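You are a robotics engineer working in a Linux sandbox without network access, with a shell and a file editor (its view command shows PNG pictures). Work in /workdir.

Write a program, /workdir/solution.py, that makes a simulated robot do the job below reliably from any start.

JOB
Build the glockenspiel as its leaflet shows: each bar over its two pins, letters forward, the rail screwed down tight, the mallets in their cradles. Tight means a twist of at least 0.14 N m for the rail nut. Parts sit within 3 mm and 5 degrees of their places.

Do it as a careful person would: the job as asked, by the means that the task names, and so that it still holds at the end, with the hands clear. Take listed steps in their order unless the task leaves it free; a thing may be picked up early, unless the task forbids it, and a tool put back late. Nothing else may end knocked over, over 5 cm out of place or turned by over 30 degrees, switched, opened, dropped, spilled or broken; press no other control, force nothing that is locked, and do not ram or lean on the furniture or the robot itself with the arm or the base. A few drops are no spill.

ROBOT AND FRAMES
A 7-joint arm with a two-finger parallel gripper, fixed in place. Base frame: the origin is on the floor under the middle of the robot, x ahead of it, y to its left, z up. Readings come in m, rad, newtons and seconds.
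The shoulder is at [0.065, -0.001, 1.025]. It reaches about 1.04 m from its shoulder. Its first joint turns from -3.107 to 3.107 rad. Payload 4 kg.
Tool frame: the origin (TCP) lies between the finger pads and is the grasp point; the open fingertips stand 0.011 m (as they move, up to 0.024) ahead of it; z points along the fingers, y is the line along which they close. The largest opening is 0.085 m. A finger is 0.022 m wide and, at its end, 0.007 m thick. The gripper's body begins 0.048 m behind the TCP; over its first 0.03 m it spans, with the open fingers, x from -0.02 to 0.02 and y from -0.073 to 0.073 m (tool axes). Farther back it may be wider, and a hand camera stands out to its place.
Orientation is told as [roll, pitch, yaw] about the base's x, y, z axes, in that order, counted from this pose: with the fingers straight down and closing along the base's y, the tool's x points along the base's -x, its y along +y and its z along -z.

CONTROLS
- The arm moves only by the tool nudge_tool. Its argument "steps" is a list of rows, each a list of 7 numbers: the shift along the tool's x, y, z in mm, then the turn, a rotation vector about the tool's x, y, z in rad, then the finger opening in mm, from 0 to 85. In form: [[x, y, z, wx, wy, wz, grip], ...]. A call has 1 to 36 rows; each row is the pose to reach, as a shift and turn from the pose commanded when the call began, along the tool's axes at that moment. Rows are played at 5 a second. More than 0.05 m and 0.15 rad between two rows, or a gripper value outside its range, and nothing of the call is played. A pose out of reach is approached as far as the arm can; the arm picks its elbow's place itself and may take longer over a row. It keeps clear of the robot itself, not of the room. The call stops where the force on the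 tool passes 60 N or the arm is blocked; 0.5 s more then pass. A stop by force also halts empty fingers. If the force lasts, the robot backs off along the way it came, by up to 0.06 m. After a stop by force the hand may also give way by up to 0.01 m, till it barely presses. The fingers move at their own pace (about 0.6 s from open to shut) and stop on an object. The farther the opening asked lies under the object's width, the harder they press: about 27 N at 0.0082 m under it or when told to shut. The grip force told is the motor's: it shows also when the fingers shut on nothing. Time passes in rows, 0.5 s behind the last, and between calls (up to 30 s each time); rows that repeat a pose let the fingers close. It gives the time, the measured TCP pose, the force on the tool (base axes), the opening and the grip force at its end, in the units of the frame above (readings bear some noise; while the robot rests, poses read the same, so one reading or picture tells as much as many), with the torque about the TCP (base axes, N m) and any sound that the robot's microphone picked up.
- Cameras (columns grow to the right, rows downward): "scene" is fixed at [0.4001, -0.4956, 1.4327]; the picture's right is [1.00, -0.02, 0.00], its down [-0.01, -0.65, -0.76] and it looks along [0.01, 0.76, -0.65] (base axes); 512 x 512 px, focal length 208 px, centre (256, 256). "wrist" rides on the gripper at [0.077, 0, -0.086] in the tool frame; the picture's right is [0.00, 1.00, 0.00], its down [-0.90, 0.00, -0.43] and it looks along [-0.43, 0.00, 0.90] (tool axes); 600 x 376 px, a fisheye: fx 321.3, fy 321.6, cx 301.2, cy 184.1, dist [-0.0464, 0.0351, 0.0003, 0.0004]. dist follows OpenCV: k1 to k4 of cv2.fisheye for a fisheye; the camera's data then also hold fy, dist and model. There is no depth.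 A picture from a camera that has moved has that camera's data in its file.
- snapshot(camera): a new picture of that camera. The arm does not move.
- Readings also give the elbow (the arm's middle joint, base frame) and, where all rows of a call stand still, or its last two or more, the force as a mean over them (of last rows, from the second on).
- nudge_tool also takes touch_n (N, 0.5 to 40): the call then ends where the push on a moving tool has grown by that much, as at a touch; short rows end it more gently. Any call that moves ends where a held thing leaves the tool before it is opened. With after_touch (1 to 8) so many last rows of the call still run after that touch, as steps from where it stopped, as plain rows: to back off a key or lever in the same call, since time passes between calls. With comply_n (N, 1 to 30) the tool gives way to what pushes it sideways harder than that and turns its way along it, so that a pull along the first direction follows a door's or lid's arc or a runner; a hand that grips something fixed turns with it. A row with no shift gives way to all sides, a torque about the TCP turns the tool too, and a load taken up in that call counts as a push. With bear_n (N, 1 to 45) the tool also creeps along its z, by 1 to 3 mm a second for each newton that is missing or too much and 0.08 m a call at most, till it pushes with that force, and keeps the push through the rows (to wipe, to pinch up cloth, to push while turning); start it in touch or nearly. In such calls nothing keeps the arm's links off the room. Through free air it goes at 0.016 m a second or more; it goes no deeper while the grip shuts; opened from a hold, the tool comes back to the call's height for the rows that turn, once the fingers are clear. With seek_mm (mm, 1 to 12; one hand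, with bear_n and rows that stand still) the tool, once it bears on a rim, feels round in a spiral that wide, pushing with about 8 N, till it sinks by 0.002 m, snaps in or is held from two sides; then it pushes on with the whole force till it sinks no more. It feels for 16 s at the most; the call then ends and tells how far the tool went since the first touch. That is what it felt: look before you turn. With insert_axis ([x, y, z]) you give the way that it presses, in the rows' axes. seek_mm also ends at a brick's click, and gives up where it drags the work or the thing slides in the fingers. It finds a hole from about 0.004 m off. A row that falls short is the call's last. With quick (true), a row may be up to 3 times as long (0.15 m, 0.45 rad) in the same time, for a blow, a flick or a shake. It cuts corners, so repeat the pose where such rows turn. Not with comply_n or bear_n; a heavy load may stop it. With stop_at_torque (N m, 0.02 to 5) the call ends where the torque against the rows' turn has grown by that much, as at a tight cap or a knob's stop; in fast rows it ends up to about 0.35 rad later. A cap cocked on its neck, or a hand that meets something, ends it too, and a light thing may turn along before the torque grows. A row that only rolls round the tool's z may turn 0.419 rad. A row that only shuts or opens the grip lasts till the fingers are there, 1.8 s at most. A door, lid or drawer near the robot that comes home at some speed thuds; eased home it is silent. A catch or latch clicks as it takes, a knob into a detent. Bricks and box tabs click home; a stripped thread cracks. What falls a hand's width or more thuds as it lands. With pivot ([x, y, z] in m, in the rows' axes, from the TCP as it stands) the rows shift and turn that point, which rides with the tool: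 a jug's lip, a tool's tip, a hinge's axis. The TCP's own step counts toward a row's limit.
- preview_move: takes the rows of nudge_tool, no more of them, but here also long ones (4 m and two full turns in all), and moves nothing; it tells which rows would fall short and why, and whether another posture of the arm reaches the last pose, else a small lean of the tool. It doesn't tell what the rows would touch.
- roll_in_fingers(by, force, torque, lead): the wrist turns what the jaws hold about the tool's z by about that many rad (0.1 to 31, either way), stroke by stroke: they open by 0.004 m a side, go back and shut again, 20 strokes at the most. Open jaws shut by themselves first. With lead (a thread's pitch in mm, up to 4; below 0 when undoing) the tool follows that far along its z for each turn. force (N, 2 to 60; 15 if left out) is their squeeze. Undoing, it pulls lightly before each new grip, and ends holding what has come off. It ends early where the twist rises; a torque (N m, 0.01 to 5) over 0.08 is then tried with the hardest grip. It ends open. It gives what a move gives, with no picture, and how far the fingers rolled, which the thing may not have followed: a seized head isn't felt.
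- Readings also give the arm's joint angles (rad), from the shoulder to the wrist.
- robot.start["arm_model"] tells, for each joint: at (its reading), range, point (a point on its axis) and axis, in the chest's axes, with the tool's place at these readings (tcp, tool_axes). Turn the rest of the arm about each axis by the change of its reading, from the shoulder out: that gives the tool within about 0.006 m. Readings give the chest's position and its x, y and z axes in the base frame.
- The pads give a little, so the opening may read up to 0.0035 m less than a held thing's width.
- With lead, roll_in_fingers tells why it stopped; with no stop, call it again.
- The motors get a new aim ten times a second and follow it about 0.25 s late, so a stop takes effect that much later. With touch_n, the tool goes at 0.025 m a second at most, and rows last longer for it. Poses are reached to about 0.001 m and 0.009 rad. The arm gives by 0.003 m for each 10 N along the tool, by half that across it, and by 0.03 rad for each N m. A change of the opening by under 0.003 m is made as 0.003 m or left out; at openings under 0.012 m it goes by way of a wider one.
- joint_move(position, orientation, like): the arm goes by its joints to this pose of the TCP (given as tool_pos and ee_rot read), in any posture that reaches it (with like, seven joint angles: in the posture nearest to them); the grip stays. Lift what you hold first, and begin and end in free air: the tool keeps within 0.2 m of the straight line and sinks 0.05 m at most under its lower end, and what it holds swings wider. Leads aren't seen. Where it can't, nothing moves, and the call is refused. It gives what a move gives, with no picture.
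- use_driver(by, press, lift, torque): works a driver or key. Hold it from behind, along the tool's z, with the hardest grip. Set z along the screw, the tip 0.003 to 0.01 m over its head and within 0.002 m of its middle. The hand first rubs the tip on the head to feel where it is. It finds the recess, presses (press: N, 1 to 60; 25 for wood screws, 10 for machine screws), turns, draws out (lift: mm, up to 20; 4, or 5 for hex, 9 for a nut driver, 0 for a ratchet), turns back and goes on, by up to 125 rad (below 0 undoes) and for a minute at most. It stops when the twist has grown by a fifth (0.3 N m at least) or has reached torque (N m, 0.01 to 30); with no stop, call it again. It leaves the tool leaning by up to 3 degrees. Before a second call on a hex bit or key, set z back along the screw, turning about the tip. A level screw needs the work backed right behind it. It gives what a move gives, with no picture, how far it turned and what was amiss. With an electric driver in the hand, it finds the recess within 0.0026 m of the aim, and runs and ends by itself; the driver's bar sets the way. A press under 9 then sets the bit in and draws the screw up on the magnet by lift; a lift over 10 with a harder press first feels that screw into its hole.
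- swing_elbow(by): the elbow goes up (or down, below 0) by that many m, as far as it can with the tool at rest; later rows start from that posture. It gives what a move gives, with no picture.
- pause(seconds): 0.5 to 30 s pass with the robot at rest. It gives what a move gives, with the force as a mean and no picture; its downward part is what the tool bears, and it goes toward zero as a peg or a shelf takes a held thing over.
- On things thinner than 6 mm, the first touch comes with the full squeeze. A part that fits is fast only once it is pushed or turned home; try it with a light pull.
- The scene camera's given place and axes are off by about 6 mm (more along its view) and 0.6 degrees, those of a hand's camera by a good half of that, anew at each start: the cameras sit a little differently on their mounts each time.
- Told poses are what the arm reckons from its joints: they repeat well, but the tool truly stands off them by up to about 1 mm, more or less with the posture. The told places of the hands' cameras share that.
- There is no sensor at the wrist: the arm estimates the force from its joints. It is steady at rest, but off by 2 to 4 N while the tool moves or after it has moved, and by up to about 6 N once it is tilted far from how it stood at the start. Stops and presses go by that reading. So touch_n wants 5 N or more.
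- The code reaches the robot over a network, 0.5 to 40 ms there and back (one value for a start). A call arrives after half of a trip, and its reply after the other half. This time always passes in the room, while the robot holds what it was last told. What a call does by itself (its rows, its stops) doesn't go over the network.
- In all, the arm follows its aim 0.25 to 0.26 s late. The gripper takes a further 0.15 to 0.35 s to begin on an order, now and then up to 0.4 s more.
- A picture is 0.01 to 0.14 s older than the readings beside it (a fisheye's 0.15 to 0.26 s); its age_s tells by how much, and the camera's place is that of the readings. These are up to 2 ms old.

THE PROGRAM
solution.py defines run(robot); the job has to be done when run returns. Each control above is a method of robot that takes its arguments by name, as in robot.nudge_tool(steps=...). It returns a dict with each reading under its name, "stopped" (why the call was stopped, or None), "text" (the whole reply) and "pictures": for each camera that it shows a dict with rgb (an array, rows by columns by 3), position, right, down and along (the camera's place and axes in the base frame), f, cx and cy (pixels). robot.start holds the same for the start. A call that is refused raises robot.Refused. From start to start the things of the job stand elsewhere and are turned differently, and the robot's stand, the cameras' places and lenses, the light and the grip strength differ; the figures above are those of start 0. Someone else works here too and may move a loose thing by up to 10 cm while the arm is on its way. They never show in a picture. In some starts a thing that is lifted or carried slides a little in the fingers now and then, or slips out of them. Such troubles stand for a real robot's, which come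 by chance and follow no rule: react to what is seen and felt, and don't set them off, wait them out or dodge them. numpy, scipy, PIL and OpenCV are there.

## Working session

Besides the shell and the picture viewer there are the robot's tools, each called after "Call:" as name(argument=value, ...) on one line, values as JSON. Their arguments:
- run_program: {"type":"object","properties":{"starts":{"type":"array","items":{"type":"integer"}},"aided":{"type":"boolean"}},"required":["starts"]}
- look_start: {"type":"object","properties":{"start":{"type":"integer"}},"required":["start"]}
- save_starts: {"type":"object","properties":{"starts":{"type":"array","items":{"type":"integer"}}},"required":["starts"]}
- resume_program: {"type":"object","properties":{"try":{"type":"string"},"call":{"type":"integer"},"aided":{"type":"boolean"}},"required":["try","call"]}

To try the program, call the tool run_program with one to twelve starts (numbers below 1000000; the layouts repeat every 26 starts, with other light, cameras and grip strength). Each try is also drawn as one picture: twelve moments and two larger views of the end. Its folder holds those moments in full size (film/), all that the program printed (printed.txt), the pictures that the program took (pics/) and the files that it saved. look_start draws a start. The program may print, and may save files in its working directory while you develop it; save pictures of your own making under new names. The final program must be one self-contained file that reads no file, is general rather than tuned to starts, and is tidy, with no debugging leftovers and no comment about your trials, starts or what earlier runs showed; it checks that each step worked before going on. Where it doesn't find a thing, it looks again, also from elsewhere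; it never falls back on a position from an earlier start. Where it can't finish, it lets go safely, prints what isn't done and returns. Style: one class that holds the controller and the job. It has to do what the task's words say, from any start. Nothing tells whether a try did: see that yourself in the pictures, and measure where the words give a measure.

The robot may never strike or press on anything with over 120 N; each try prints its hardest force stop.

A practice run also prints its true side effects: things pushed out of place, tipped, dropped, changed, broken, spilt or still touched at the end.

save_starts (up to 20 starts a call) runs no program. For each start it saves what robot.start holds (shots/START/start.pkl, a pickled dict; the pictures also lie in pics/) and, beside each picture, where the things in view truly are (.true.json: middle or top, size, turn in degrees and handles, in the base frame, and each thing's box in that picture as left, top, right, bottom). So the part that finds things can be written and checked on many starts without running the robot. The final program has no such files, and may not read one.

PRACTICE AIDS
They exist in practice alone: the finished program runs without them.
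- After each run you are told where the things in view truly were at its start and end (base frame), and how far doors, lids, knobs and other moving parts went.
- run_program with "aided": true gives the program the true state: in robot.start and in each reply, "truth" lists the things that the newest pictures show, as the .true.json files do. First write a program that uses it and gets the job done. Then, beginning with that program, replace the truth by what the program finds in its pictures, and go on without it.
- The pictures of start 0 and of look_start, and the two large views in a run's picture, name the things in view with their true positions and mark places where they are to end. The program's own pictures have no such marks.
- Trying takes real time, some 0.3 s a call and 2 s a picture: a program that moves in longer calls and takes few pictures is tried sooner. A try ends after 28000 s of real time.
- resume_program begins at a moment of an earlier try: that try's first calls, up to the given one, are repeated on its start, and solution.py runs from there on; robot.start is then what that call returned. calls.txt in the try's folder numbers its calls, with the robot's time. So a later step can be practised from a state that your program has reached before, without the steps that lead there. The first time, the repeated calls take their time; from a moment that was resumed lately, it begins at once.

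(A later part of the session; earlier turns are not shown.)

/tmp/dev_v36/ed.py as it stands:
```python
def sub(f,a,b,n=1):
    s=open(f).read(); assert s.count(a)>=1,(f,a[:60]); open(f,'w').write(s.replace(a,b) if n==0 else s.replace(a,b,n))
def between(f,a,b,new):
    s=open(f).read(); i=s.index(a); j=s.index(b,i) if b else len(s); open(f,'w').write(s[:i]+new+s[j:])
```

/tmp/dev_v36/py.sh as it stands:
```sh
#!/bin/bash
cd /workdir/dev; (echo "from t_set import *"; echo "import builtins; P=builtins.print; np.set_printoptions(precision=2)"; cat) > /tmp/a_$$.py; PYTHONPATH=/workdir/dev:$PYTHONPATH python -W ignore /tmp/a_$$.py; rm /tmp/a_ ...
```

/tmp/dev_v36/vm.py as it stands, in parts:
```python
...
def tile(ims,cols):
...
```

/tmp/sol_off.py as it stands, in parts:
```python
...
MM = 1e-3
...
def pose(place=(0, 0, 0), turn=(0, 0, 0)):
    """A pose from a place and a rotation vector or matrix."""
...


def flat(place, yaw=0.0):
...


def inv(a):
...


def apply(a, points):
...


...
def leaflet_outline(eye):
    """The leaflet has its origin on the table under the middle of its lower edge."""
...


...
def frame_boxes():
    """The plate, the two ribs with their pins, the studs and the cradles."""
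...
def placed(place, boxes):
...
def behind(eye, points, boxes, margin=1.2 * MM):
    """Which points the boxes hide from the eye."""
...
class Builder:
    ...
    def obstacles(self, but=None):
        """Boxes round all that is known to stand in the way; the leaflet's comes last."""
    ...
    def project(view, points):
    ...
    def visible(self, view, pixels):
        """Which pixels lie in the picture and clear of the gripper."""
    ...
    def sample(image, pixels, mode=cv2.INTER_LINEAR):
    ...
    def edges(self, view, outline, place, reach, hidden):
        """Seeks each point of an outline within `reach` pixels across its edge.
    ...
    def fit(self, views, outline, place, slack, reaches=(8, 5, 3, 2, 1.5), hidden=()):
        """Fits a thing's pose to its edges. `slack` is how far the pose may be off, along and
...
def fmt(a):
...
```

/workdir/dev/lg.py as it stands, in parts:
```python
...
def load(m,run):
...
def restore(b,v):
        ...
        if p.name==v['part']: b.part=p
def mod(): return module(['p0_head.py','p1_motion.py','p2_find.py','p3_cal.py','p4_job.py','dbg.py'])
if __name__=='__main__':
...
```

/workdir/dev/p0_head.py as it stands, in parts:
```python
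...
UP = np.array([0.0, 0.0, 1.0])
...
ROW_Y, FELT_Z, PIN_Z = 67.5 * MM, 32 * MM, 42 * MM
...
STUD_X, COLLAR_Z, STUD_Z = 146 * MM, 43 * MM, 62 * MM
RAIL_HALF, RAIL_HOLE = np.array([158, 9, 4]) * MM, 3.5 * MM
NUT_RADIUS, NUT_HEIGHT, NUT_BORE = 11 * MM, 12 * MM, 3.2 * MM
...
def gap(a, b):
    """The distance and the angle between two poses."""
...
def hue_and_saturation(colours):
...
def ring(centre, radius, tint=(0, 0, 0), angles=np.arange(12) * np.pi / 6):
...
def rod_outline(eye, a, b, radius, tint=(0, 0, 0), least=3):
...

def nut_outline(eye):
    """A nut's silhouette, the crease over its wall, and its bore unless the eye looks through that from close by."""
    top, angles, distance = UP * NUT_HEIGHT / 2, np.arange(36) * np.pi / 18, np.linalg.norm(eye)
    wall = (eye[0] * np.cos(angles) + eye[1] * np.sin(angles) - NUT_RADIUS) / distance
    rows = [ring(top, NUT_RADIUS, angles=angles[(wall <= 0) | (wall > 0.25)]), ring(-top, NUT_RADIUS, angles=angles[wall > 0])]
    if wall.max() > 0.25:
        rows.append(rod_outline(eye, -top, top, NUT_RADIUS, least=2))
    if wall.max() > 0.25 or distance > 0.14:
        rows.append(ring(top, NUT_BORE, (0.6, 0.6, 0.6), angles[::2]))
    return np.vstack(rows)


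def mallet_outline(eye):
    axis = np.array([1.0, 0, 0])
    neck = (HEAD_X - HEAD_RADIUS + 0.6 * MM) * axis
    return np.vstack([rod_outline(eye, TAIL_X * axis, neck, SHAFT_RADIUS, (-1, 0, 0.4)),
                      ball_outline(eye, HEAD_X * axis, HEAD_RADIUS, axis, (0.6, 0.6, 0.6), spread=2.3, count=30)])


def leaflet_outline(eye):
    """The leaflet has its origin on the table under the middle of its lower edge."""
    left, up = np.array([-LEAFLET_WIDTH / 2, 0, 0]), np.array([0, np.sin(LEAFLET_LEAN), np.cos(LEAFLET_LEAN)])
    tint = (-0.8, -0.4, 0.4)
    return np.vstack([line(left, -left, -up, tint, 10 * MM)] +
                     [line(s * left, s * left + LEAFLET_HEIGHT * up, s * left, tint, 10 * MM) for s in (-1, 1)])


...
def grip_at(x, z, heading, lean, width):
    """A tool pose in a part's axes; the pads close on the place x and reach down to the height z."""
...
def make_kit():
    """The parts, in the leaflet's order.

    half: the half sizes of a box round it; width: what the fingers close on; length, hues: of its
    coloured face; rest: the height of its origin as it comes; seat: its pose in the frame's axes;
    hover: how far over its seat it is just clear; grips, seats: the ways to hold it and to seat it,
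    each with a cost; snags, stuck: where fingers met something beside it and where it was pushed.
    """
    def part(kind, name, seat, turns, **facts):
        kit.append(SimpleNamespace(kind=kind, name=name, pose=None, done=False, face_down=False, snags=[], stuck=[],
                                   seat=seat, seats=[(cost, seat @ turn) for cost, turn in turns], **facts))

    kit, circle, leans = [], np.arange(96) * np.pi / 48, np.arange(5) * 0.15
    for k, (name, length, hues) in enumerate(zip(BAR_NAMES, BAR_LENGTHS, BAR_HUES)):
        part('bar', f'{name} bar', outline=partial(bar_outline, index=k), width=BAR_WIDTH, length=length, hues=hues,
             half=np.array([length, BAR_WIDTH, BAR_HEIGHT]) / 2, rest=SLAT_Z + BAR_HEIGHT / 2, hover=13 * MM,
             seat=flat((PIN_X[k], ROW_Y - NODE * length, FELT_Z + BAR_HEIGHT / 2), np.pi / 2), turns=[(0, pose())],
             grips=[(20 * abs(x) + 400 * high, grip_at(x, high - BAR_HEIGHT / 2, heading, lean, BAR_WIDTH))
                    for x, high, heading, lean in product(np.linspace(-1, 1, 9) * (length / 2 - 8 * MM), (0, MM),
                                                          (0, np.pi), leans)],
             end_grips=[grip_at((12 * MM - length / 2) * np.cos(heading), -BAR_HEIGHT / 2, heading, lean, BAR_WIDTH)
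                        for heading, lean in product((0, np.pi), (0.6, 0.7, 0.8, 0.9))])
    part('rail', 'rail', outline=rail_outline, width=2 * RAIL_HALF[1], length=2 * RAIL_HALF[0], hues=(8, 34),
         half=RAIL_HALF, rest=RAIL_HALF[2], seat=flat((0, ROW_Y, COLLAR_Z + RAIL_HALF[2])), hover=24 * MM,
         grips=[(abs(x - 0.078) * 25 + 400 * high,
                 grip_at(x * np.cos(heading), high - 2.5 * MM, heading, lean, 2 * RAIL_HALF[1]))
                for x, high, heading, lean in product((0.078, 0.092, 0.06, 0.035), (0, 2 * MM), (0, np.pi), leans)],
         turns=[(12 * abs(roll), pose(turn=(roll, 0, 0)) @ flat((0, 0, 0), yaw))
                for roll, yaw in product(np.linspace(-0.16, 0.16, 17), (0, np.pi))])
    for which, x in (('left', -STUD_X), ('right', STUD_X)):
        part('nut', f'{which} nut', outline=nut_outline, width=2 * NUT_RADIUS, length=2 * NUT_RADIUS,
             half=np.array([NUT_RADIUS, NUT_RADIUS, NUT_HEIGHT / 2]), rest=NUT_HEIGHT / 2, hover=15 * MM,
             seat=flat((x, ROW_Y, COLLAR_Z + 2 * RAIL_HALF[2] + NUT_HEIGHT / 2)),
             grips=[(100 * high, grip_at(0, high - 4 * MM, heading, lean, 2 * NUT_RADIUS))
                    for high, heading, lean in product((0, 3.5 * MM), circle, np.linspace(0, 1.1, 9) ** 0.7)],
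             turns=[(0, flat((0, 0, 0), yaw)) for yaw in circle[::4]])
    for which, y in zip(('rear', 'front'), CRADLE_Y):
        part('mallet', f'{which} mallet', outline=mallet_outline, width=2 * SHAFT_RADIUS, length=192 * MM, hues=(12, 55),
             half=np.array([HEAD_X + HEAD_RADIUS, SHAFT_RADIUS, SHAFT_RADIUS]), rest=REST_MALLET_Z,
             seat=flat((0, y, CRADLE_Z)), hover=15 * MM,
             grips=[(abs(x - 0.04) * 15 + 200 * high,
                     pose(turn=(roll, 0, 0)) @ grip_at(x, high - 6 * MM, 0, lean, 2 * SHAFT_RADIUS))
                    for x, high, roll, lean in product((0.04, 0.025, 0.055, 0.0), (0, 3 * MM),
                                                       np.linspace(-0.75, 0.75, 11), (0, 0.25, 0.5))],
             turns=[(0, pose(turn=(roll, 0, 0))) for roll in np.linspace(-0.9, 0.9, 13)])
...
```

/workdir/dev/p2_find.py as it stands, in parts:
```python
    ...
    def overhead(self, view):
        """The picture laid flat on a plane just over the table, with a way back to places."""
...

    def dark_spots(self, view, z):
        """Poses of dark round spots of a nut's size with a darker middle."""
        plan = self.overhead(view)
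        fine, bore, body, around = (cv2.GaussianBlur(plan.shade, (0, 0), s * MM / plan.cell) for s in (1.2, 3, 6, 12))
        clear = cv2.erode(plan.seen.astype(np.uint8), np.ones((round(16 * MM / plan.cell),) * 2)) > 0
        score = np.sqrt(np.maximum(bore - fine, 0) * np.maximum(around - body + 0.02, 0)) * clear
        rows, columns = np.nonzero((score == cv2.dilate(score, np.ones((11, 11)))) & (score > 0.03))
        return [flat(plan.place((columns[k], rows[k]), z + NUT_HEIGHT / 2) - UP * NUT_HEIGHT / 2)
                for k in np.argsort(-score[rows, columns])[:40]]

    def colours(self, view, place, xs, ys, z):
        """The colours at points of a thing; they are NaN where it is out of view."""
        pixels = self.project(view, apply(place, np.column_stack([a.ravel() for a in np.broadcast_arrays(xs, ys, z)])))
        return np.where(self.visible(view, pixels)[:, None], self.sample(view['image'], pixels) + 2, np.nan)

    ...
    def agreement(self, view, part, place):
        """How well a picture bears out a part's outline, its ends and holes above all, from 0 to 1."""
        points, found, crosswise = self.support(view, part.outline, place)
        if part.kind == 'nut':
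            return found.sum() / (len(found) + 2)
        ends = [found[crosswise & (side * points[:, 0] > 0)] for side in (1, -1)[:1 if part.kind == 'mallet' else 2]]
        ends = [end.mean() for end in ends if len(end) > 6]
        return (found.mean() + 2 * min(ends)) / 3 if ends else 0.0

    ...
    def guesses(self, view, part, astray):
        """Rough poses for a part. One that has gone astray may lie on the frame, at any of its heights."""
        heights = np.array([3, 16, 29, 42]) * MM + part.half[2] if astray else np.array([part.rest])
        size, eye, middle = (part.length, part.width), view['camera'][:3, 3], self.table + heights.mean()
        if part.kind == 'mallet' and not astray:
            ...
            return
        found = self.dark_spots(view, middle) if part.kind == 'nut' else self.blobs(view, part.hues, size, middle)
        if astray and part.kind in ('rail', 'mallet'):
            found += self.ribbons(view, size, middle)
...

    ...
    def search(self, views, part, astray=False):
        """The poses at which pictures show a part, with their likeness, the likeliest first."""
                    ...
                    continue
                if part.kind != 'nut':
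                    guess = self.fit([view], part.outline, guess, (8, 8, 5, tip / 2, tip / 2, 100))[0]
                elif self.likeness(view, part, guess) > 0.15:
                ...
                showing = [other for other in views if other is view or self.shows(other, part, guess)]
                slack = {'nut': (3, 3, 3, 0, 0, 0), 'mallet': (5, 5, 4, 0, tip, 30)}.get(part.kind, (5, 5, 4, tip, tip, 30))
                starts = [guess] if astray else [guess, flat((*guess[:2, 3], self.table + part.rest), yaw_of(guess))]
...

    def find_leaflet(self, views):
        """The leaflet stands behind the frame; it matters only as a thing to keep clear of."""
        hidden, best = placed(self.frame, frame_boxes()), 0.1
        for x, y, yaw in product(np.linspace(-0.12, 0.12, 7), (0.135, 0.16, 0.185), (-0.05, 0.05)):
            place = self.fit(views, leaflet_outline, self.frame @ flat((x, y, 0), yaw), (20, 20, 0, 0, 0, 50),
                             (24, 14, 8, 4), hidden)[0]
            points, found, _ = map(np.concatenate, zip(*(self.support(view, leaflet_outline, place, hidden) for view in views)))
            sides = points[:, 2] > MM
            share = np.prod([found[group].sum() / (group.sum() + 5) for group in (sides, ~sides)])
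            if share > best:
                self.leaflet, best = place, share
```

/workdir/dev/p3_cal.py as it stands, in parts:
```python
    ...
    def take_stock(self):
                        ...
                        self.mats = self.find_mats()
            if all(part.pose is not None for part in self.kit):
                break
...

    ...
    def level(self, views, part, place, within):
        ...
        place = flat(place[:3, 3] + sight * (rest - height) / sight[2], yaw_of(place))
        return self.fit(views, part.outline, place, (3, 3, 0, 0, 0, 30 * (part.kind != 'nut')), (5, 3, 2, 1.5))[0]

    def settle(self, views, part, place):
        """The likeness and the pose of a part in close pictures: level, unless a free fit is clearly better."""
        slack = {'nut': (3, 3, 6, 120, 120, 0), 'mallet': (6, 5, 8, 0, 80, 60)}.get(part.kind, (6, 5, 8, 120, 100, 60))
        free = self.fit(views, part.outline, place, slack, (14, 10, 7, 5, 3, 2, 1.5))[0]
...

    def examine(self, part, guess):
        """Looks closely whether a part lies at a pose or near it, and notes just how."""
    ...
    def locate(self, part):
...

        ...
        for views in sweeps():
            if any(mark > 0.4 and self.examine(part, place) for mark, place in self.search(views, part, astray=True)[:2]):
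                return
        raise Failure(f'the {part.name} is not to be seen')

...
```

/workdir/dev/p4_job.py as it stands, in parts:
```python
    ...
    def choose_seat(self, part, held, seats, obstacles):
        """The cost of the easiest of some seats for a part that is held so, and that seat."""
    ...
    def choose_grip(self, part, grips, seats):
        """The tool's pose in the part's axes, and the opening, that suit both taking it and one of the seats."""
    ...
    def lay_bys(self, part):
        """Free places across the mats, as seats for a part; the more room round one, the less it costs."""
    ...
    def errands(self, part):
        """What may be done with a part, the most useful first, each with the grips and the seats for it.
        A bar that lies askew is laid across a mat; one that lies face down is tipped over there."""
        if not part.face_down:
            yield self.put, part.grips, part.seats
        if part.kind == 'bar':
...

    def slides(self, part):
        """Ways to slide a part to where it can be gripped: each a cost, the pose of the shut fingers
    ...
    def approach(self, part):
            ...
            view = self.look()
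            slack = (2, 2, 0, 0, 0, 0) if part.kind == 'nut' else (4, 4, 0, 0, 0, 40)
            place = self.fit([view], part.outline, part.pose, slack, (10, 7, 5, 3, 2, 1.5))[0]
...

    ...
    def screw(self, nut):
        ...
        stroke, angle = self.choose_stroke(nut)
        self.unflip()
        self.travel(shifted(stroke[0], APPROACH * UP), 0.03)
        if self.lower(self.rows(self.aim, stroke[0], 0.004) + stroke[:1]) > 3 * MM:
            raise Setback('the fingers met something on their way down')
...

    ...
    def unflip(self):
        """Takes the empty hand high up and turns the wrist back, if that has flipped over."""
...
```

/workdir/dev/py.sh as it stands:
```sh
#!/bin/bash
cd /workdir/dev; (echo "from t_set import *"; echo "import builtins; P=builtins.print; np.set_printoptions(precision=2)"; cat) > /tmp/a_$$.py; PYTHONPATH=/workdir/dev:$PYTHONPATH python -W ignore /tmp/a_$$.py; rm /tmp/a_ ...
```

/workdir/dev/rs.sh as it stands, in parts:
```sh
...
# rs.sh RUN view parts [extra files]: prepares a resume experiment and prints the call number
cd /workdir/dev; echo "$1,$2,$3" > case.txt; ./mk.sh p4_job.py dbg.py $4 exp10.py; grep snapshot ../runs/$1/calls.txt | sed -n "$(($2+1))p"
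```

```bash
cd /workdir/dev && cat > t_leaf2.txt <<'E'
np.set_printoptions(precision=2)
m.print=lambda *a:None
def ol(tint):
    def f(eye):
        r=leaflet_outline(eye); r[:,9:]=tint; return r
    return f
def region(b,views,place,hidden,mode):
    sc=[]
    for v in views:
        rows=leaflet_outline(None); pts=apply(place,rows[:,:3]); out=rows[:,6:9]@place[:3,:3].T
        px=[b.project(v,pts+d*MM*out) for d in (-4,4)]
        seen=b.visible(v,px[0])&b.visible(v,px[1])&~behind(v['camera'][:3,3],pts,hidden)
        if 'soft' not in v: v['soft']=np.log(cv2.GaussianBlur(v['image'],(0,0),1.5)+5)
        a,c=(b.sample(v['soft'],p)@(1,0,-1) for p in px)
        sc.append(np.c_[np.clip((a-c)/mode,-0.5,1),rows[:,2]>MM][seen])
    sc=np.vstack(sc); s=sc[:,1]>0
    return np.prod([max(0,sc[g,0].sum())/(g.sum()+5) for g in (s,~s)])
R={}; seen=set()
for run in sorted(glob.glob('/workdir/runs/0[234]*'))[::-1]:
    run=os.path.basename(run); s=int(run.split('start')[-1])
    if s in seen or not os.path.exists('/workdir/runs/'+run+'/log.pkl'): continue
    try:
        b,L=load(m,run); S=[v for v in L if 'survey' in v['tags']][:10]
        ia=[i for i,v in enumerate(L) if v['tags'][0]=='approach'][0]; restore(b,L[ia])
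        T=[t for v in S for t in v['truth'] or [] if 'leaflet' in t['name']][0]
    except Exception: continue
    if len(S)<10 or 'balance' not in S[0]: continue
    seen.add(s); views=S[2:8]; true=apply(inv(b.frame),T['centre'])[:2]-(0,0.0955); hidden=placed(b.frame,frame_boxes())
    for tint in eval(os.environ['T']):
        o=ol(tint); G={}
        for x, y, yaw in product(np.linspace(-0.12, 0.12, 7), (0.135, 0.16, 0.185), (-0.05, 0.05)):
            place = b.fit(views, o, b.frame @ flat((x, y, 0), yaw), (20, 20, 0, 0, 0, 50), (24, 14, 8, 4), hidden)[0]
            pts,_,off,con,_=map(np.concatenate,zip(*(b.edges(v,o,place,4,hidden) for v in views))); sides=pts[:,2]>b.table+MM
            w=con**2/(con**2+100)*(np.abs(off)<3)
            ok=(np.abs((inv(b.frame)@place)[:2,3]-true)<(0.011,0.004)).all()
            for k,sh in (('soft',np.prod([w[g].sum()/(g.sum()+5) for g in (sides,~sides)])),('reg.1',region(b,views,place,hidden,0.1)),('reg.2',region(b,views,place,hidden,0.2))):
                g=G.setdefault(k,[0,0,s]); g[1-ok]=max(g[1-ok],sh)
        for k,g in G.items(): R.setdefault((tint,k),[]).append(g)
for k,x in R.items():
    x=np.array(x); o=np.argsort(x[:,0]-x[:,1])[:4]; P(k,len(x),'min good %.2f med %.2f max bad %.2f'%(x[:,0].min(),np.median(x[:,0]),x[:,1].max()),np.round(x[o],2).tolist())
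E
(T='[(-1.5,0,1.5)]' ./py.sh < t_leaf2.txt &  T='[(-1.3,-0.3,1.4)]' ./py.sh < t_leaf2.txt; wait)
```

```text
((-1.3, -0.3, 1.4), 'soft') 19 min good 0.31 med 0.46 max bad 0.23 [[0.31, 0.12, 12.0], [0.39, 0.19, 19.0], [0.35, 0.14, 52.0], [0.4, 0.18, 14.0]]
((-1.3, -0.3, 1.4), 'reg.1') 19 min good 0.30 med 0.80 max bad 0.32 [[0.3, 0.16, 11.0], [0.38, 0.13, 52.0], [0.46, 0.18, 13.0], [0.44, 0.15, 0.0]]
((-1.3, -0.3, 1.4), 'reg.2') 19 min good 0.10 med 0.35 max bad 0.21 [[0.1, 0.08, 11.0], [0.12, 0.06, 52.0], [0.13, 0.07, 0.0], [0.15, 0.06, 19.0]]
((-1.5, 0, 1.5), 'soft') 19 min good 0.22 med 0.39 max bad 0.20 [[0.22, 0.1, 11.0], [0.33, 0.13, 52.0], [0.33, 0.13, 0.0], [0.37, 0.16, 19.0]]
((-1.5, 0, 1.5), 'reg.1') 19 min good 0.37 med 0.82 max bad 0.32 [[0.37, 0.16, 11.0], [0.38, 0.14, 52.0], [0.39, 0.13, 19.0], [0.47, 0.18, 13.0]]
((-1.5, 0, 1.5), 'reg.2') 19 min good 0.12 med 0.36 max bad 0.21 [[0.12, 0.08, 11.0], [0.12, 0.06, 52.0], [0.13, 0.06, 0.0], [0.14, 0.06, 19.0]]
```

```bash
cd /workdir/dev && python - <<'E'
from ed import *
sub('p0_head.py',"tint = (-0.8, -0.4, 0.4)","tint = (-1.3, -0.3, 1.4)")
between('p2_find.py','    def find_leaflet(',None,'''    def find_leaflet(self, views):
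        """The leaflet stands behind the frame; it matters only as a thing to keep clear of."""
        hidden, best = placed(self.frame, frame_boxes()), 0.15
        for x, y, yaw in product(np.linspace(-0.12, 0.12, 7), (0.135, 0.16, 0.185), (-0.05, 0.05)):
            place = self.fit(views, leaflet_outline, self.frame @ flat((x, y, 0), yaw), (20, 20, 0, 0, 0, 50),
                             (24, 14, 8, 4), hidden)[0]
            found = [self.edges(view, leaflet_outline, place, 4, hidden) for view in views]
            points, _, offset, contrast, _ = (np.concatenate(column) for column in zip(*found))
            sides, clear = points[:, 2] > self.table + MM, contrast ** 2 / (contrast ** 2 + 100) * (np.abs(offset) < 3)
            share = np.prod([clear[group].sum() / (group.sum() + 5) for group in (sides, ~sides)])
            if share > best:
                self.leaflet, best = place, share
''')
sub('p3_cal.py',"            if all(part.pose is not None for part in self.kit):","            if self.leaflet is not None and all(part.pose is not None for part in self.kit):")
E
./py.sh <<'E'
from vm import tile
ims=[]
for run,i0 in (('046_start46',98),('046_start48',128),('046_start63',94)):
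    b,L=load(m,run); n=0
    for i in range(i0,len(L)):
        v=L[i]
        for t in v['truth']:
            if 'nut' in t['name'] and abs(t['centre'][2]-0.735)<0.0008 and n<10:
                u=b.project(v,np.array([t['centre']]))[0]
                if 35<u[0]<565 and 35<u[1]<340 and b.visible(v,u[None])[0]:
                    if n==0: P(run,{k:x for k,x in t.items()},apply(inv(v['frame']),t['centre'])*1e3)
                    im=np.clip(v['image'][...,::-1]/np.percentile(v['image'],99.5),0,1); x,y=u.astype(int)
                    c=cv2.resize((255*im[y-32:y+32,x-32:x+32]**0.7).astype(np.uint8),None,fx=2.8,fy=2.8,interpolation=cv2.INTER_CUBIC); cv2.putText(c,str(i),(3,14),0,0.5,(0,255,255)); ims.append(c); n+=1
cv2.imwrite('/workdir/v/a.png',tile(ims,10))
E
```

```text
046_start46 {'name': 'rail nut', 'centre': [0.517, 0.623, 0.735], 'size': [0.02, 0.02, 0.012], 'yaw': -95.0, 'tilt': 90, 'foot_top_z': [0.725, 0.745]} [-231.06  140.66    9.11]
046_start48 {'name': 'rail nut', 'centre': [0.555, 0.499, 0.735], 'size': [0.02, 0.02, 0.012], 'yaw': -144.0, 'tilt': 90, 'foot_top_z': [0.721, 0.75]} [-165.31  146.01    9.72]
046_start63 {'name': 'rail nut', 'centre': [0.489, 0.456, 0.735], 'size': [0.02, 0.02, 0.012], 'yaw': -164.0, 'tilt': 90, 'foot_top_z': [0.725, 0.745]} [-178.63   29.7    10.09]
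```

View /workdir/v/a.png

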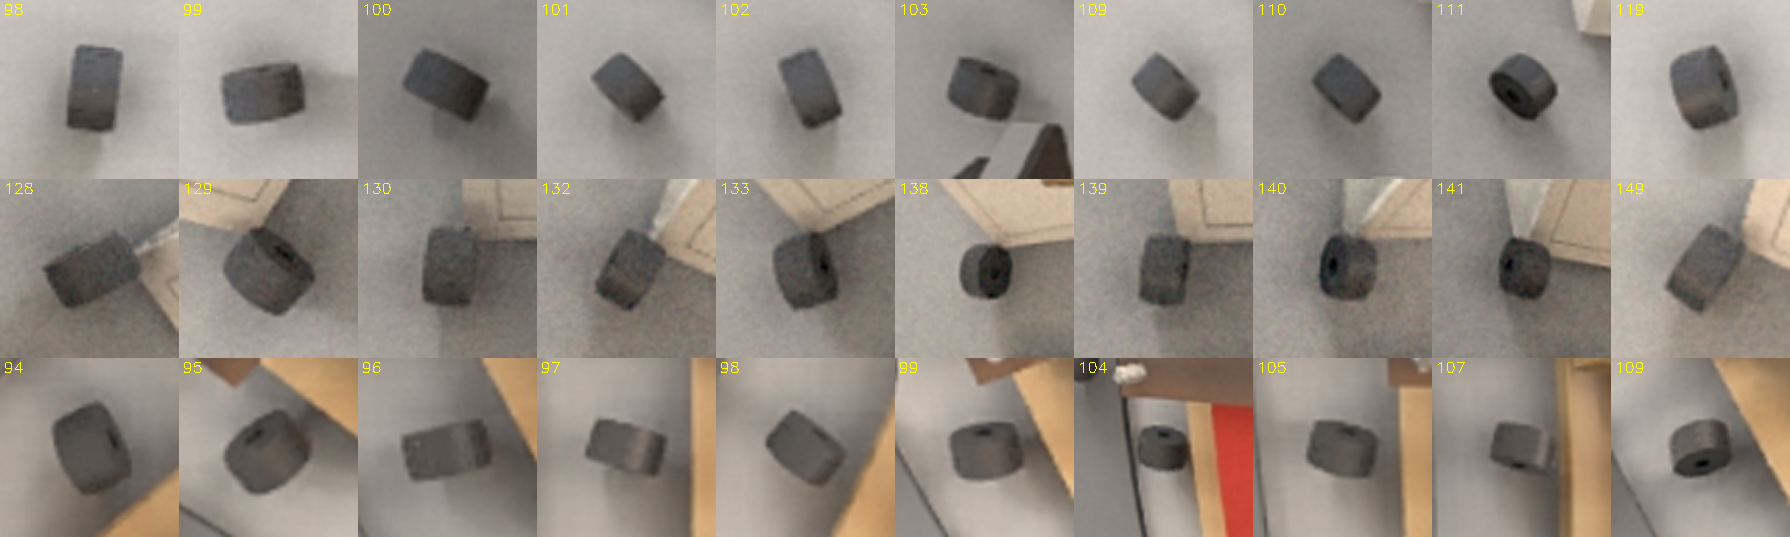

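```bash
cd /workdir/dev && python - <<'E'
from ed import *
between('p0_head.py','def nut_outline(eye):','def mallet_outline','''def nut_outline(eye):
    """A nut's silhouette, the crease over its wall, and its bore unless the eye looks through that from close by."""
    top, angles, distance = np.copysign(NUT_HEIGHT / 2, eye[2]) * UP, np.arange(36) * np.pi / 18, np.linalg.norm(eye)
    wall = (eye[0] * np.cos(angles) + eye[1] * np.sin(angles) - NUT_RADIUS) / distance
    face = (abs(eye[2]) - NUT_HEIGHT / 2) / distance
    rows = [ring(top, NUT_RADIUS, angles=angles[(wall * face <= 0) | (np.minimum(wall, face) > 0.25)]),
            ring(-top, NUT_RADIUS, angles=angles[wall > 0])]
    if wall.max() > 0.25:
        rows.append(rod_outline(eye, -top, top, NUT_RADIUS, least=2 if face > 0.5 else 6))
    if face > 0.5 and (wall.max() > 0.25 or distance > 0.14):
        rows.append(ring(top, NUT_BORE, (0.6, 0.6, 0.6), angles[::2]))
    return np.vstack(rows)


def wheel_outline(eye):
    """A nut that stands on its rim, with its bore along x."""
    rows = nut_outline(np.roll(eye, -1))
    return np.hstack([np.roll(rows[:, first:first + 3], 1, 1) for first in (0, 3, 6)] + [rows[:, 9:]])


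''')
between('p0_head.py',"    for which, x in (('left', -STUD_X)","    for which, y in zip(('rear'",'''    lying = dict(on_rim=False, outline=nut_outline, half=np.array([NUT_RADIUS, NUT_RADIUS, NUT_HEIGHT / 2]),
                 grips=[(100 * high, grip_at(0, high - 4 * MM, heading, lean, 2 * NUT_RADIUS))
                        for high, heading, lean in product((0, 3.5 * MM), circle, np.linspace(0, 1.1, 9) ** 0.7)])
    standing = dict(on_rim=True, outline=wheel_outline, half=np.roll(lying['half'], 1),
                    grips=[(0, grip_at(0, -6 * MM, heading, lean, 2 * NUT_RADIUS))
                           for heading, lean in product((0, np.pi), np.linspace(-0.45, 0.9, 10))])
    for which, x in (('left', -STUD_X), ('right', STUD_X)):
        part('nut', f'{which} nut', width=2 * NUT_RADIUS, length=2 * NUT_RADIUS, rest=NUT_HEIGHT / 2, hover=15 * MM,
             seat=flat((x, ROW_Y, COLLAR_Z + 2 * RAIL_HALF[2] + NUT_HEIGHT / 2)), forms=[lying, standing], **lying,
             turns=[(0, flat((0, 0, 0), yaw)) for yaw in circle[::4]])
''')
between('p0_head.py',"    def part(kind, name, seat, turns, **facts):","    kit, circle",'''    def part(kind, name, seat, turns, **facts):
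        facts = dict(pose=None, done=False, face_down=False, on_rim=False, forms=[{}], snags=[], stuck=[]) | facts
        kit.append(SimpleNamespace(kind=kind, name=name, seat=seat, seats=[(cost, seat @ turn) for cost, turn in turns],
                                   **facts))

''')
sub('p0_head.py',"each with a cost; snags, stuck: where fingers met something beside it and where it was pushed.","each with a cost; forms: the facts that change with the side it lies on; snags, stuck: where\n    fingers met something beside it and where it was pushed.")
between('p2_find.py',"    def dark_spots(","    def colours(",'''    def dark_spots(self, view, part, z):
        """Poses of dark spots of a nut's size: with a darker middle, or grey and at all turns for a nut on its rim."""
        plan, top = self.overhead(view), part.half[2] * (not part.on_rim)
        fine, bore, body, around = (cv2.GaussianBlur(plan.shade, (0, 0), s * MM / plan.cell) for s in (1.2, 3, 6, 12))
        clear = cv2.erode(plan.seen.astype(np.uint8), np.ones((round(16 * MM / plan.cell),) * 2)) > 0
        dark = np.maximum(around - body + 0.02, 0) * clear
        score = dark if part.on_rim else np.sqrt(np.maximum(bore - fine, 0) * dark)
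        peaks = (score == cv2.dilate(score, np.ones((11, 11)))) & (score > 0.03)
        rows, columns = np.nonzero(peaks & (plan.saturation < (0.35 if part.on_rim else 1.1)))
        count, yaws = (10, np.arange(6) * np.pi / 6) if part.on_rim else (40, [0])
        return [flat(plan.place((columns[k], rows[k]), z + top) - top * UP, yaw)
                for k in np.argsort(-score[rows, columns])[:count] for yaw in yaws]

''')
sub('p2_find.py',"self.dark_spots(view, middle)","self.dark_spots(view, part, middle)")
sub('p2_find.py','''        if part.kind == 'nut':
            angles, radii''','''        if part.on_rim:
            angles = np.arange(12) * np.pi / 6
            body, around = (self.colours(view, place, x * np.cos(angles), y * np.sin(angles), 0)
                            for x, y in ((3 * MM, 7 * MM), (16 * MM, 18 * MM)))
            if np.isnan(body).any() or np.isnan(around).all():
                return 0.0
            flaws = [(np.median(body) / np.nanmedian(around) - 0.8) / 0.2, (hue_and_saturation(body)[1] - 0.33) / 0.2,
                     (0.9 - self.agreement(view, part, place)) / 0.35]
            return float(np.clip(1 - max(flaws), 0, 1))
        if part.kind == 'nut':
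            angles, radii''')
sub('p2_find.py','''                if part.kind != 'nut':
                    guess = self.fit''','''                if part.on_rim:
                    guess = self.fit([view], part.outline, guess, (4, 4, 0, 0, 0, 300), (6, 4, 2))[0]
                elif part.kind != 'nut':
                    guess = self.fit''')
sub('p2_find.py',"slack = {'nut': (3, 3, 3, 0, 0, 0), 'mallet'","slack = {'nut': (3, 3, 3, 0, 0, 60), 'mallet'")
sub('p3_cal.py',"(3, 3, 0, 0, 0, 30 * (part.kind != 'nut'))","(3, 3, 0, 0, 0, 30)")
sub('p3_cal.py',"{'nut': (3, 3, 6, 120, 120, 0),","{'nut': (3, 3, 6, 120, 120, 60),")
E
python --version; cat > t_wheel.txt <<'E'
import time
np.set_printoptions(precision=1)
m.print=lambda *a:None
for run,i0,n in eval(os.environ['C']):
    b,L=load(m,run); V=L[i0:i0+n]; restore(b,V[-1]); p=b.kit[9]; vars(p).update(p.forms[1])
    T=[t for v in V for t in v['truth'] if 'nut' in t['name'] and t.get('tilt',0)>60]
    t0=time.time(); f=b.search(V,p,astray=True); out=[]
    for mark,pl in f:
        if all(gap(pl,o)[0]>0.012 for _,o in out): out.append((mark,pl))
    P(run,i0,V[0]['tags'][1:3],'%.0fs'%(time.time()-t0),'true',np.round(apply(inv(b.frame),T[-1]['centre'])*1e3) if T else None,*[f"| {mk:.2f} {np.round((inv(b.frame)@pl)[:3,3]*1e3)}" for mk,pl in out[:3]],end=' ')
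    if out and n==3: s=b.settle(V,p,out[0][1]); P('settle %.2f'%s[0],m.fmt(inv(b.frame)@s[1]),end='')
    P()
E
(C="[('046_start46',98,3),('046_start46',101,3),('046_start46',104,10),('046_start48',128,3),('046_start48',131,3)]" ./py.sh < t_wheel.txt & C="[('046_start48',134,10),('046_start63',94,3),('046_start63',97,3),('046_start63',100,10)]" ./py.sh < t_wheel.txt; wait)
```

```text
Python 3.13.15
046_start46 98 ['close_views', 'examine'] 1s true [-231.  141.    9.] | 0.95 [-231.  142.   13.] settle 0.95 [-231.4  142.1   11. ] [-0.  -0.  44.8]
046_start46 101 ['sweeps', 'locate'] 2s true [-231.  141.    9.] | 0.95 [-232.  142.   10.] | 0.24 [-292.  400.   13.] settle 0.95 [-231.4  141.8   11. ] [ 0.  0. 45.]
046_start46 104 ['survey', 'sweeps'] 6s true [-231.  141.    9.] | 0.94 [-231.  142.   10.] | 0.45 [-382. -264.   12.] | 0.31 [610. 247.  14.] 
046_start48 128 ['close_views', 'examine'] 1s true [-165.  146.   10.] | 0.90 [-165.  147.   10.] settle 0.90 [-165.3  146.4   11. ] [  0.   -0.  172.3]
046_start48 131 ['sweeps', 'locate'] 2s true [-165.  146.   10.] | 0.85 [-165.  146.   10.] | 0.21 [-169.  144.   27.] | 0.15 [-440.  -38.   13.] settle 0.85 [-165.4  146.1   11. ] [ -0.   -0.  173.6]
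046_start48 134 ['survey', 'sweeps'] 6s true [-165.  146.   10.] | 0.85 [-165.  147.   10.] | 0.57 [-390. -254.   12.] | 0.46 [-162.  146.   24.] 
046_start63 94 ['close_views', 'examine'] 2s true [-179.   30.   10.] | 0.94 [-179.   30.   10.] | 0.18 [-166.   91.    4.] settle 0.94 [-179.3   30.2   11. ] [ 0.   0.  74.2]
046_start63 97 ['sweeps', 'locate'] 2s true [-179.   30.   10.] | 0.96 [-179.   30.   10.] | 0.32 [192.  77.  26.] | 0.22 [159.  81.  53.] settle 0.96 [-179.3   30.4   11. ] [ 0.   0.  74.5]
046_start63 100 ['survey', 'sweeps'] 9s true [-179.   30.   10.] | 0.90 [-180.   31.   10.] | 0.62 [ 284. -257.   13.] | 0.41 [-117. -116.   25.] 
```

```bash
cd /workdir/dev && python - <<'E'
from ed import *
sub('p3_cal.py','''            if any(mark > 0.4 and self.examine(part, place) for mark, place in self.search(views, part, astray=True)[:2]):
                return
''','''            for form in part.forms:
                vars(part).update(form)
                if any(mark > 0.4 and self.examine(part, place) for mark, place in self.search(views, part, astray=True)[:2]):
                    return
''')
sub('p4_job.py','''        A bar that lies askew is laid across a mat; one that lies face down is tipped over there."""
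        if not part.face_down:
''','''        A bar that lies askew is laid across a mat; one that lies face down, or a nut on its rim, is tipped over there."""
        if part.on_rim:
            yield self.lay_down, part.grips, [(cost, spot @ flat((0, 0, 0), yaw) @ pose(turn=(0, 1.05, 0)))
                                              for (cost, spot), yaw in product(self.lay_bys(part), (0, np.pi / 2))
                                              ] + [(cost, spot @ flat((0, 0, 0), yaw) @ pose(turn=(0, -1.05, 0)))
                                              for (cost, spot), yaw in product(self.lay_bys(part), (0, np.pi / 2))]
        elif not part.face_down:
''')
between('p4_job.py','        if part.on_rim:\n            yield self.lay_down','        elif not part.face_down','''        if part.on_rim:
            turns = [flat((0, 0, 0), yaw) @ pose(turn=(0, tip, 0)) for yaw, tip in product((0, np.pi / 2), (-1.05, 1.05))]
            yield self.lay_down, part.grips, [(cost, spot @ turn) for (cost, spot), turn in product(self.lay_bys(part), turns)]
''')
sub('p4_job.py',"slack = (2, 2, 0, 0, 0, 0) if part.kind == 'nut'","slack = (2, 2, 0, 0, 0, 40) if part.kind == 'nut'")
sub('p4_job.py','''            try:
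                self.unflip()
                if attempt > 1:''','''            vars(part).update(part.forms[0])
            try:
                self.unflip()
                if attempt > 1:''')
E
./py.sh <<'E'
import time
m.print=lambda *a:None
for run,i0 in (('046_start46',98),('046_start48',128),('046_start63',94)):
    b,L=load(m,run); V=L[i0:i0+3]; restore(b,V[-1]); dry(b); b.aim=V[-1]['tool']; p=b.kit[9]; vars(p).update(p.forms[1])
    p.pose=b.settle(V,p,b.search(V,p,astray=True)[0][1])[1]; t0=time.time()
    for errand,grips,seats in b.errands(p):
        way=b.choose_grip(p,grips,seats)
        if way: c,s=b.choose_seat(p,inv(way[0]),seats,b.obstacles(p)); P(run,'%.1fs'%(time.time()-t0),m.fmt(inv(b.frame)@p.pose@way[0]),way[1],'->',m.fmt(s@way[0]),round(c,2))
        else: P(run,'none',[(round(w[0],1),w[2]) for w in b.slides(p)])
E
./rs.sh 046_start63 94 "left nut+right nut"; ./sh.sh 046_start63 93 97
```

```text
046_start46 0.2s [-238.44  135.1    30.27] [180.   -42.97  44.8 ] 0.035 -> [-335.36  -56.27   34.16] [180.    17.19 173.54] 1.06
046_start48 none [(np.float64(1.8), True), (np.float64(2.1), False), (np.float64(1.7), True), (np.float64(inf), False), (np.float64(1.7), True), (np.float64(inf), False)]
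046_start63 none [(np.float64(1.2), True), (np.float64(inf), False), (np.float64(1.2), True), (np.float64(inf), False), (np.float64(1.5), True), (np.float64(1.3), False)]
313 509.3 s snapshot
93 left nut seen put [-349.35 -233.43 6. ] [0. 0. 47.06] 1.0 tool [-349.61 -233.71 58.19] [179.89 0.11 118.36] 0.035
93 gripped 0.0216 23.5 [-0.06 -0.19 0. ] [0.04 0.11 -0.06] -0.0
93 The left nut: the arm stopped on its way: TEST DROP.
94 ELBOW [0.54 1.05 -0.61 0.83 0.53 1.38 0.66]
96 left nut examined [-145.31 69.99 78.85] [-4.03 -20.22 15.69] [0. 0. 0.]
```

Call:
resume_program(try="046_start63", call=313, aided=true)

```text
start 63: the program ran to its end; ended at 4073 s after 2268 calls; force stops 0; side effects: none; picture: runs/047_start63/film.png
truly, at the start (base frame, m): glockenspiel frame middle [0.589, 0.305, 0.756], turned -47.0 degrees; tone bar middle [0.314, 0.43, 0.742], turned -45.0 degrees; tone bar middle [0.785, -0.053, 0.742], turned -46.0 degrees; tone bar middle [0.677, 0.059, 0.742], turned -46.0 degrees; tone bar middle [0.24, 0.503, 0.742], turned -45.0 degrees; tone bar middle [0.713, 0.022, 0.742], turned -46.0 degrees; tone bar middle [0.351, 0.393, 0.742], turned -45.0 degrees; tone bar middle [0.749, -0.015, 0.742], turned -46.0 degrees; tone bar middle [0.277, 0.467, 0.742], turned -45.0 degrees; keeper rail middle [0.487, 0.155, 0.729], turned -54.0 degrees; mallet middle [0.425, 0.574, 0.744], turned -45.0 degrees; mallet middle [0.863, 0.126, 0.744], turned -46.0 degrees; rail nut middle [0.18, 0.402, 0.731], turned 14.0 degrees; parts rest middle [0.338, 0.491, 0.738], turned -45.0 degrees; c six piano key middle [0.086, 0.676, 0.794], turned to -0.0 degrees (shut 0.0, open 3.0); b five piano key middle [0.064, 0.684, 0.794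], turned to -0.0 degrees (shut 0.0, open 3.0)
truly, at the end (base frame, m): glockenspiel frame middle [0.589, 0.305, 0.756], turned -47.0 degrees; tone bar middle [0.534, 0.401, 0.759], turned -47.0 degrees; tone bar middle [0.556, 0.381, 0.759], turned -47.0 degrees; tone bar middle [0.579, 0.359, 0.759], turned -47.0 degrees; tone bar middle [0.601, 0.338, 0.759], turned -47.0 degrees; tone bar middle [0.624, 0.317, 0.759], turned -47.0 degrees; tone bar middle [0.646, 0.295, 0.759], turned -47.0 degrees; tone bar middle [0.668, 0.274, 0.759], turned -46.0 degrees; tone bar middle [0.691, 0.252, 0.759], turned -47.0 degrees; keeper rail middle [0.638, 0.35, 0.772], turned 133.0 degrees; mallet middle [0.419, 0.58, 0.744], turned -45.0 degrees; mallet middle [0.863, 0.126, 0.744], turned -46.0 degrees; rail nut middle [0.537, 0.458, 0.782], turned -85.0 degrees; glockenspiel leaflet middle [0.757, 0.474, 0.858], turned -46.0 degrees; parts rest middle [0.338, 0.491, 0.738], turned -45.0 degrees
truly, parts that move: c six piano key turns from 0 (shut) to 3 (open) degrees: -0 at the start, -0 to -0 on the way, -0 at the end; b five piano key turns from 0 (shut) to 3 (open) degrees: -0 at the start, -0 to -0 on the way, -0 at the end; a sharp five piano key turns from 0 (shut) to 3 (open) degrees: -0 at the start, -0 to -0 on the way, -0 at the end
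```

```bash
cd /workdir/dev && grep -v "   frame\|  hold\|ELBOW" ../runs/047_start63/dev.txt | sed 's/  */ /g; s/\[ /[/g; s/ 0.0 \(0.0 \)*/ .. /g' | cut -c1-150 | head -60
```

```text
518|2 left nut examined [-147.09 70.83 77.44] [3.87 14.32 15.09] [0. 0. 0.]
537|8 left nut examined [-179.15 30.02 11. ] [0. -0. 74.32] [0.89]
537|8 slides [(1.2, True, [-20.0, 6.0]), (1.2, True, [-18.0, -10.0]), (1.3, False, [-14.0, -49.0]), (1.5, True, [-14.0, -49.0])]
548|8 The left nut: there was no room for the fingers.
556|11 left nut examined [-197.41 37.17 11. ] [-0. 0. 74.93] [0.]
575|17 left nut examined [-183.63 9.78 11. ] [0. 0. 74.18] [0. 0.97]
587|20 left nut examined [-183.58 9.85 11. ] [0. 0. 74.24] [0.97]
587|20 slides [(0.3, False, [-8.0, -30.0]), (0.5, False, [-10.0, 18.0]), (1.2, True, [-10.0, 18.0]), (1.2, True, [-20.0, 6.0]), (1.2, True, [-18.0, -1
599|20 The left nut: there was no room for the fingers.
615|24 left nut examined [-189.89 -16.32 6. ] [0. 0. 74.07] [0.]
630|30 left nut examined [94.37 50.98 18. ] [-0. -0. 47.06] [0. 0.33 0.36]
642|33 left nut examined [109.75 10.19 32.09] [-4.68 -11.02 47.03] [0. 0.53 0.37]
654|36 left nut examined [108.77 10.33 31.89] [6.79 -4.88 47.3 ] [0.27]
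667|39 left nut examined [-190.41 -16.26 11. ] [0. 0. 75.73] [0.96]
671|40 left nut seen lay_down [-190.36 -16.27 11. ] [0. 0. 76.54] 0.84 tool [-190.08 -16.07 61.29] [179.83 0.11 75.85] 0.03
675|40 gripped 0.0203 24.0 [-0.62 0.24 0.3 ] [0.11 -0. 0.17] -0.4
686|40 laid t 685.5 tool [320.35 -21.89 26.39] [-179.43 -60.22 -13.94] F [0.3, 0.7, 2.4] T [0.21, -0.09, -0.11] w 0.0203 24.1 []
706|44 left nut examined [331.35 -24.8 11. ] [0. -0. -13.01] [0.97]
713|45 left nut seen put [331.23 -24.71 11. ] [0. -0. -13.01] 0.95 tool [330.92 -25.59 65.29] [180. -14.21 50.88] 0.035
717|45 gripped 0.0221 23.7 [0.03 -0.11 0.57] [0.07 -0.03 -0.13] -0.5
730|47 touch [-0.2 0.9 2. ] [-1.3, 3.0, -2.0]
731|47 feel [0.3 0.2 -2.4] [-1.4, 1.8, -1.1]
732|47 sink 0.3 [0.82 0.77 7.31] [-0.06 -0. 0.38] 
735|48 sits left nut 1 [-0.38 0.22 1.16] [-1.08 1.08 -0.01] 0.83
1090|48 screw 2.2 8.8 .. 0.0
1092|48 The left nut: it is not yet tight on the rail.
1106|52 sits left nut 3 [-0.45 -0.18 -0.08] [-1. 0.86 -0.01] 0.83
1463|52 screw 2.2 8.8 .. 0.0
1465|52 The left nut: it is not yet tight on the rail.
1479|56 sits left nut 3 [-0.66 0.54 0.41] [0.49 2.6 0. ] 0.87
1836|56 screw 2.2 8.8 .. 0.0
1837|56 The left nut: it is not yet tight on the rail.
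1852|60 sits left nut 3 [-0. 0.4 0.34] [0.33 0.37 0. ] 0.83
2210|60 screw 2.2 8.8 .. 0.0
2211|60 The left nut: it is not yet tight on the rail.
2225|64 sits left nut 3 [-0.43 0.3 0.31] [-0.21 0.46 -0. ] 0.88
2581|64 screw 2.2 8.8 .. 0.0
2583|64 The left nut: it is not yet tight on the rail.
2598|68 sits left nut 3 [0.76 0.22 0.02] [-0.39 -0.69 0. ] 0.84
2954|68 screw 2.2 8.8 .. 0.0
2955|68 The left nut: it is not yet tight on the rail.
2969|72 sits left nut 3 [-0.41 0.08 0.34] [0.12 -1.15 -0. ] 0.78
3326|72 screw 2.2 8.8 .. 0.0
3327|72 The left nut: it is not yet tight on the rail.
3341|76 sits left nut 3 [-0.37 0.27 0.37] [0.73 0.09 -0. ] 0.84
3697|76 screw 2.2 8.8 .. 0.0
3699|76 The left nut: it is not yet tight on the rail.
3714|80 sits left nut 3 [-0.18 0.29 -0.07] [0.18 -0.05 -0. ] 0.89
4070|80 screw 2.2 8.8 .. 0.0
4072|80 The left nut: it is not yet tight on the rail.
4073|80 Stopped the left nut could not be fitted
```

```bash
cd /workdir/dev && ./py.sh <<'E'
from vm import tile
ims=[]
def crop(b,v,c,tag,r=30,k=4):
    u=b.project(v,np.array([c]))[0]
    if r<u[0]<600-r and r<u[1]<376-r:
        im=np.clip(v['image'][...,::-1]/np.percentile(v['image'],99.5),0,1); x,y=u.astype(int)
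        c=cv2.resize((255*im[y-r:y+r,x-r:x+r]**0.55).astype(np.uint8),(240,240),interpolation=cv2.INTER_CUBIC); cv2.putText(c,tag,(3,14),0,0.5,(0,255,255)); ims.append(c)
b,L=load(m,'047_start63')
for i in (39,42,43,44,45,46,47,48,50):
    v=L[i]
    for t in v['truth']:
        if 'nut' in t['name']: P(i,{k:t.get(k) for k in ('centre','yaw','tilt')}); crop(b,v,t['centre'],f'after {i}',40)
ims=ims[1:9]
b,L=load(m,'046_start63')
for i in (90,91,92,93,124,125,126,127):
    v=L[i]
    for t in v['truth']:
        if 'nut' in t['name'] and t.get('tilt',0)!=90: P('orig',i,t.get('tilt'),end='; '); crop(b,v,t['centre'],f'orig {i}',40)
cv2.imwrite('/workdir/v/a.png',tile(ims,8))
E
```

```text
39 {'centre': [0.447, 0.433, 0.735], 'yaw': -151.0, 'tilt': 90}
42 {'centre': [0.797, 0.046, 0.736], 'yaw': 120.0, 'tilt': 180}
42 {'centre': [0.878, 0.221, 0.731], 'yaw': 93.0, 'tilt': 0}
43 {'centre': [0.797, 0.046, 0.736], 'yaw': 120.0, 'tilt': 180}
43 {'centre': [0.878, 0.221, 0.731], 'yaw': 93.0, 'tilt': 0}
44 {'centre': [0.797, 0.046, 0.736], 'yaw': 120.0, 'tilt': 180}
44 {'centre': [0.878, 0.221, 0.731], 'yaw': 93.0, 'tilt': 0}
45 {'centre': [0.797, 0.046, 0.736], 'yaw': 120.0, 'tilt': 180}
45 {'centre': [0.878, 0.221, 0.731], 'yaw': 93.0, 'tilt': 0}
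46 {'centre': [0.539, 0.458, 0.807], 'yaw': 163.0, 'tilt': 180}
46 {'centre': [0.878, 0.221, 0.731], 'yaw': 93.0, 'tilt': 0}
47 {'centre': [0.539, 0.457, 0.797], 'yaw': 163.0, 'tilt': 179}
47 {'centre': [0.878, 0.221, 0.731], 'yaw': 93.0, 'tilt': 0}
48 {'centre': [0.539, 0.458, 0.782], 'yaw': 164.0, 'tilt': 180}
48 {'centre': [0.878, 0.221, 0.731], 'yaw': 93.0, 'tilt': 0}
50 {'centre': [0.538, 0.458, 0.782], 'yaw': -100.0, 'tilt': 180}
orig 90 0; orig 91 0; orig 92 0; orig 93 0; orig 124 5; orig 125 5; orig 126 0; orig 127 0; 
```

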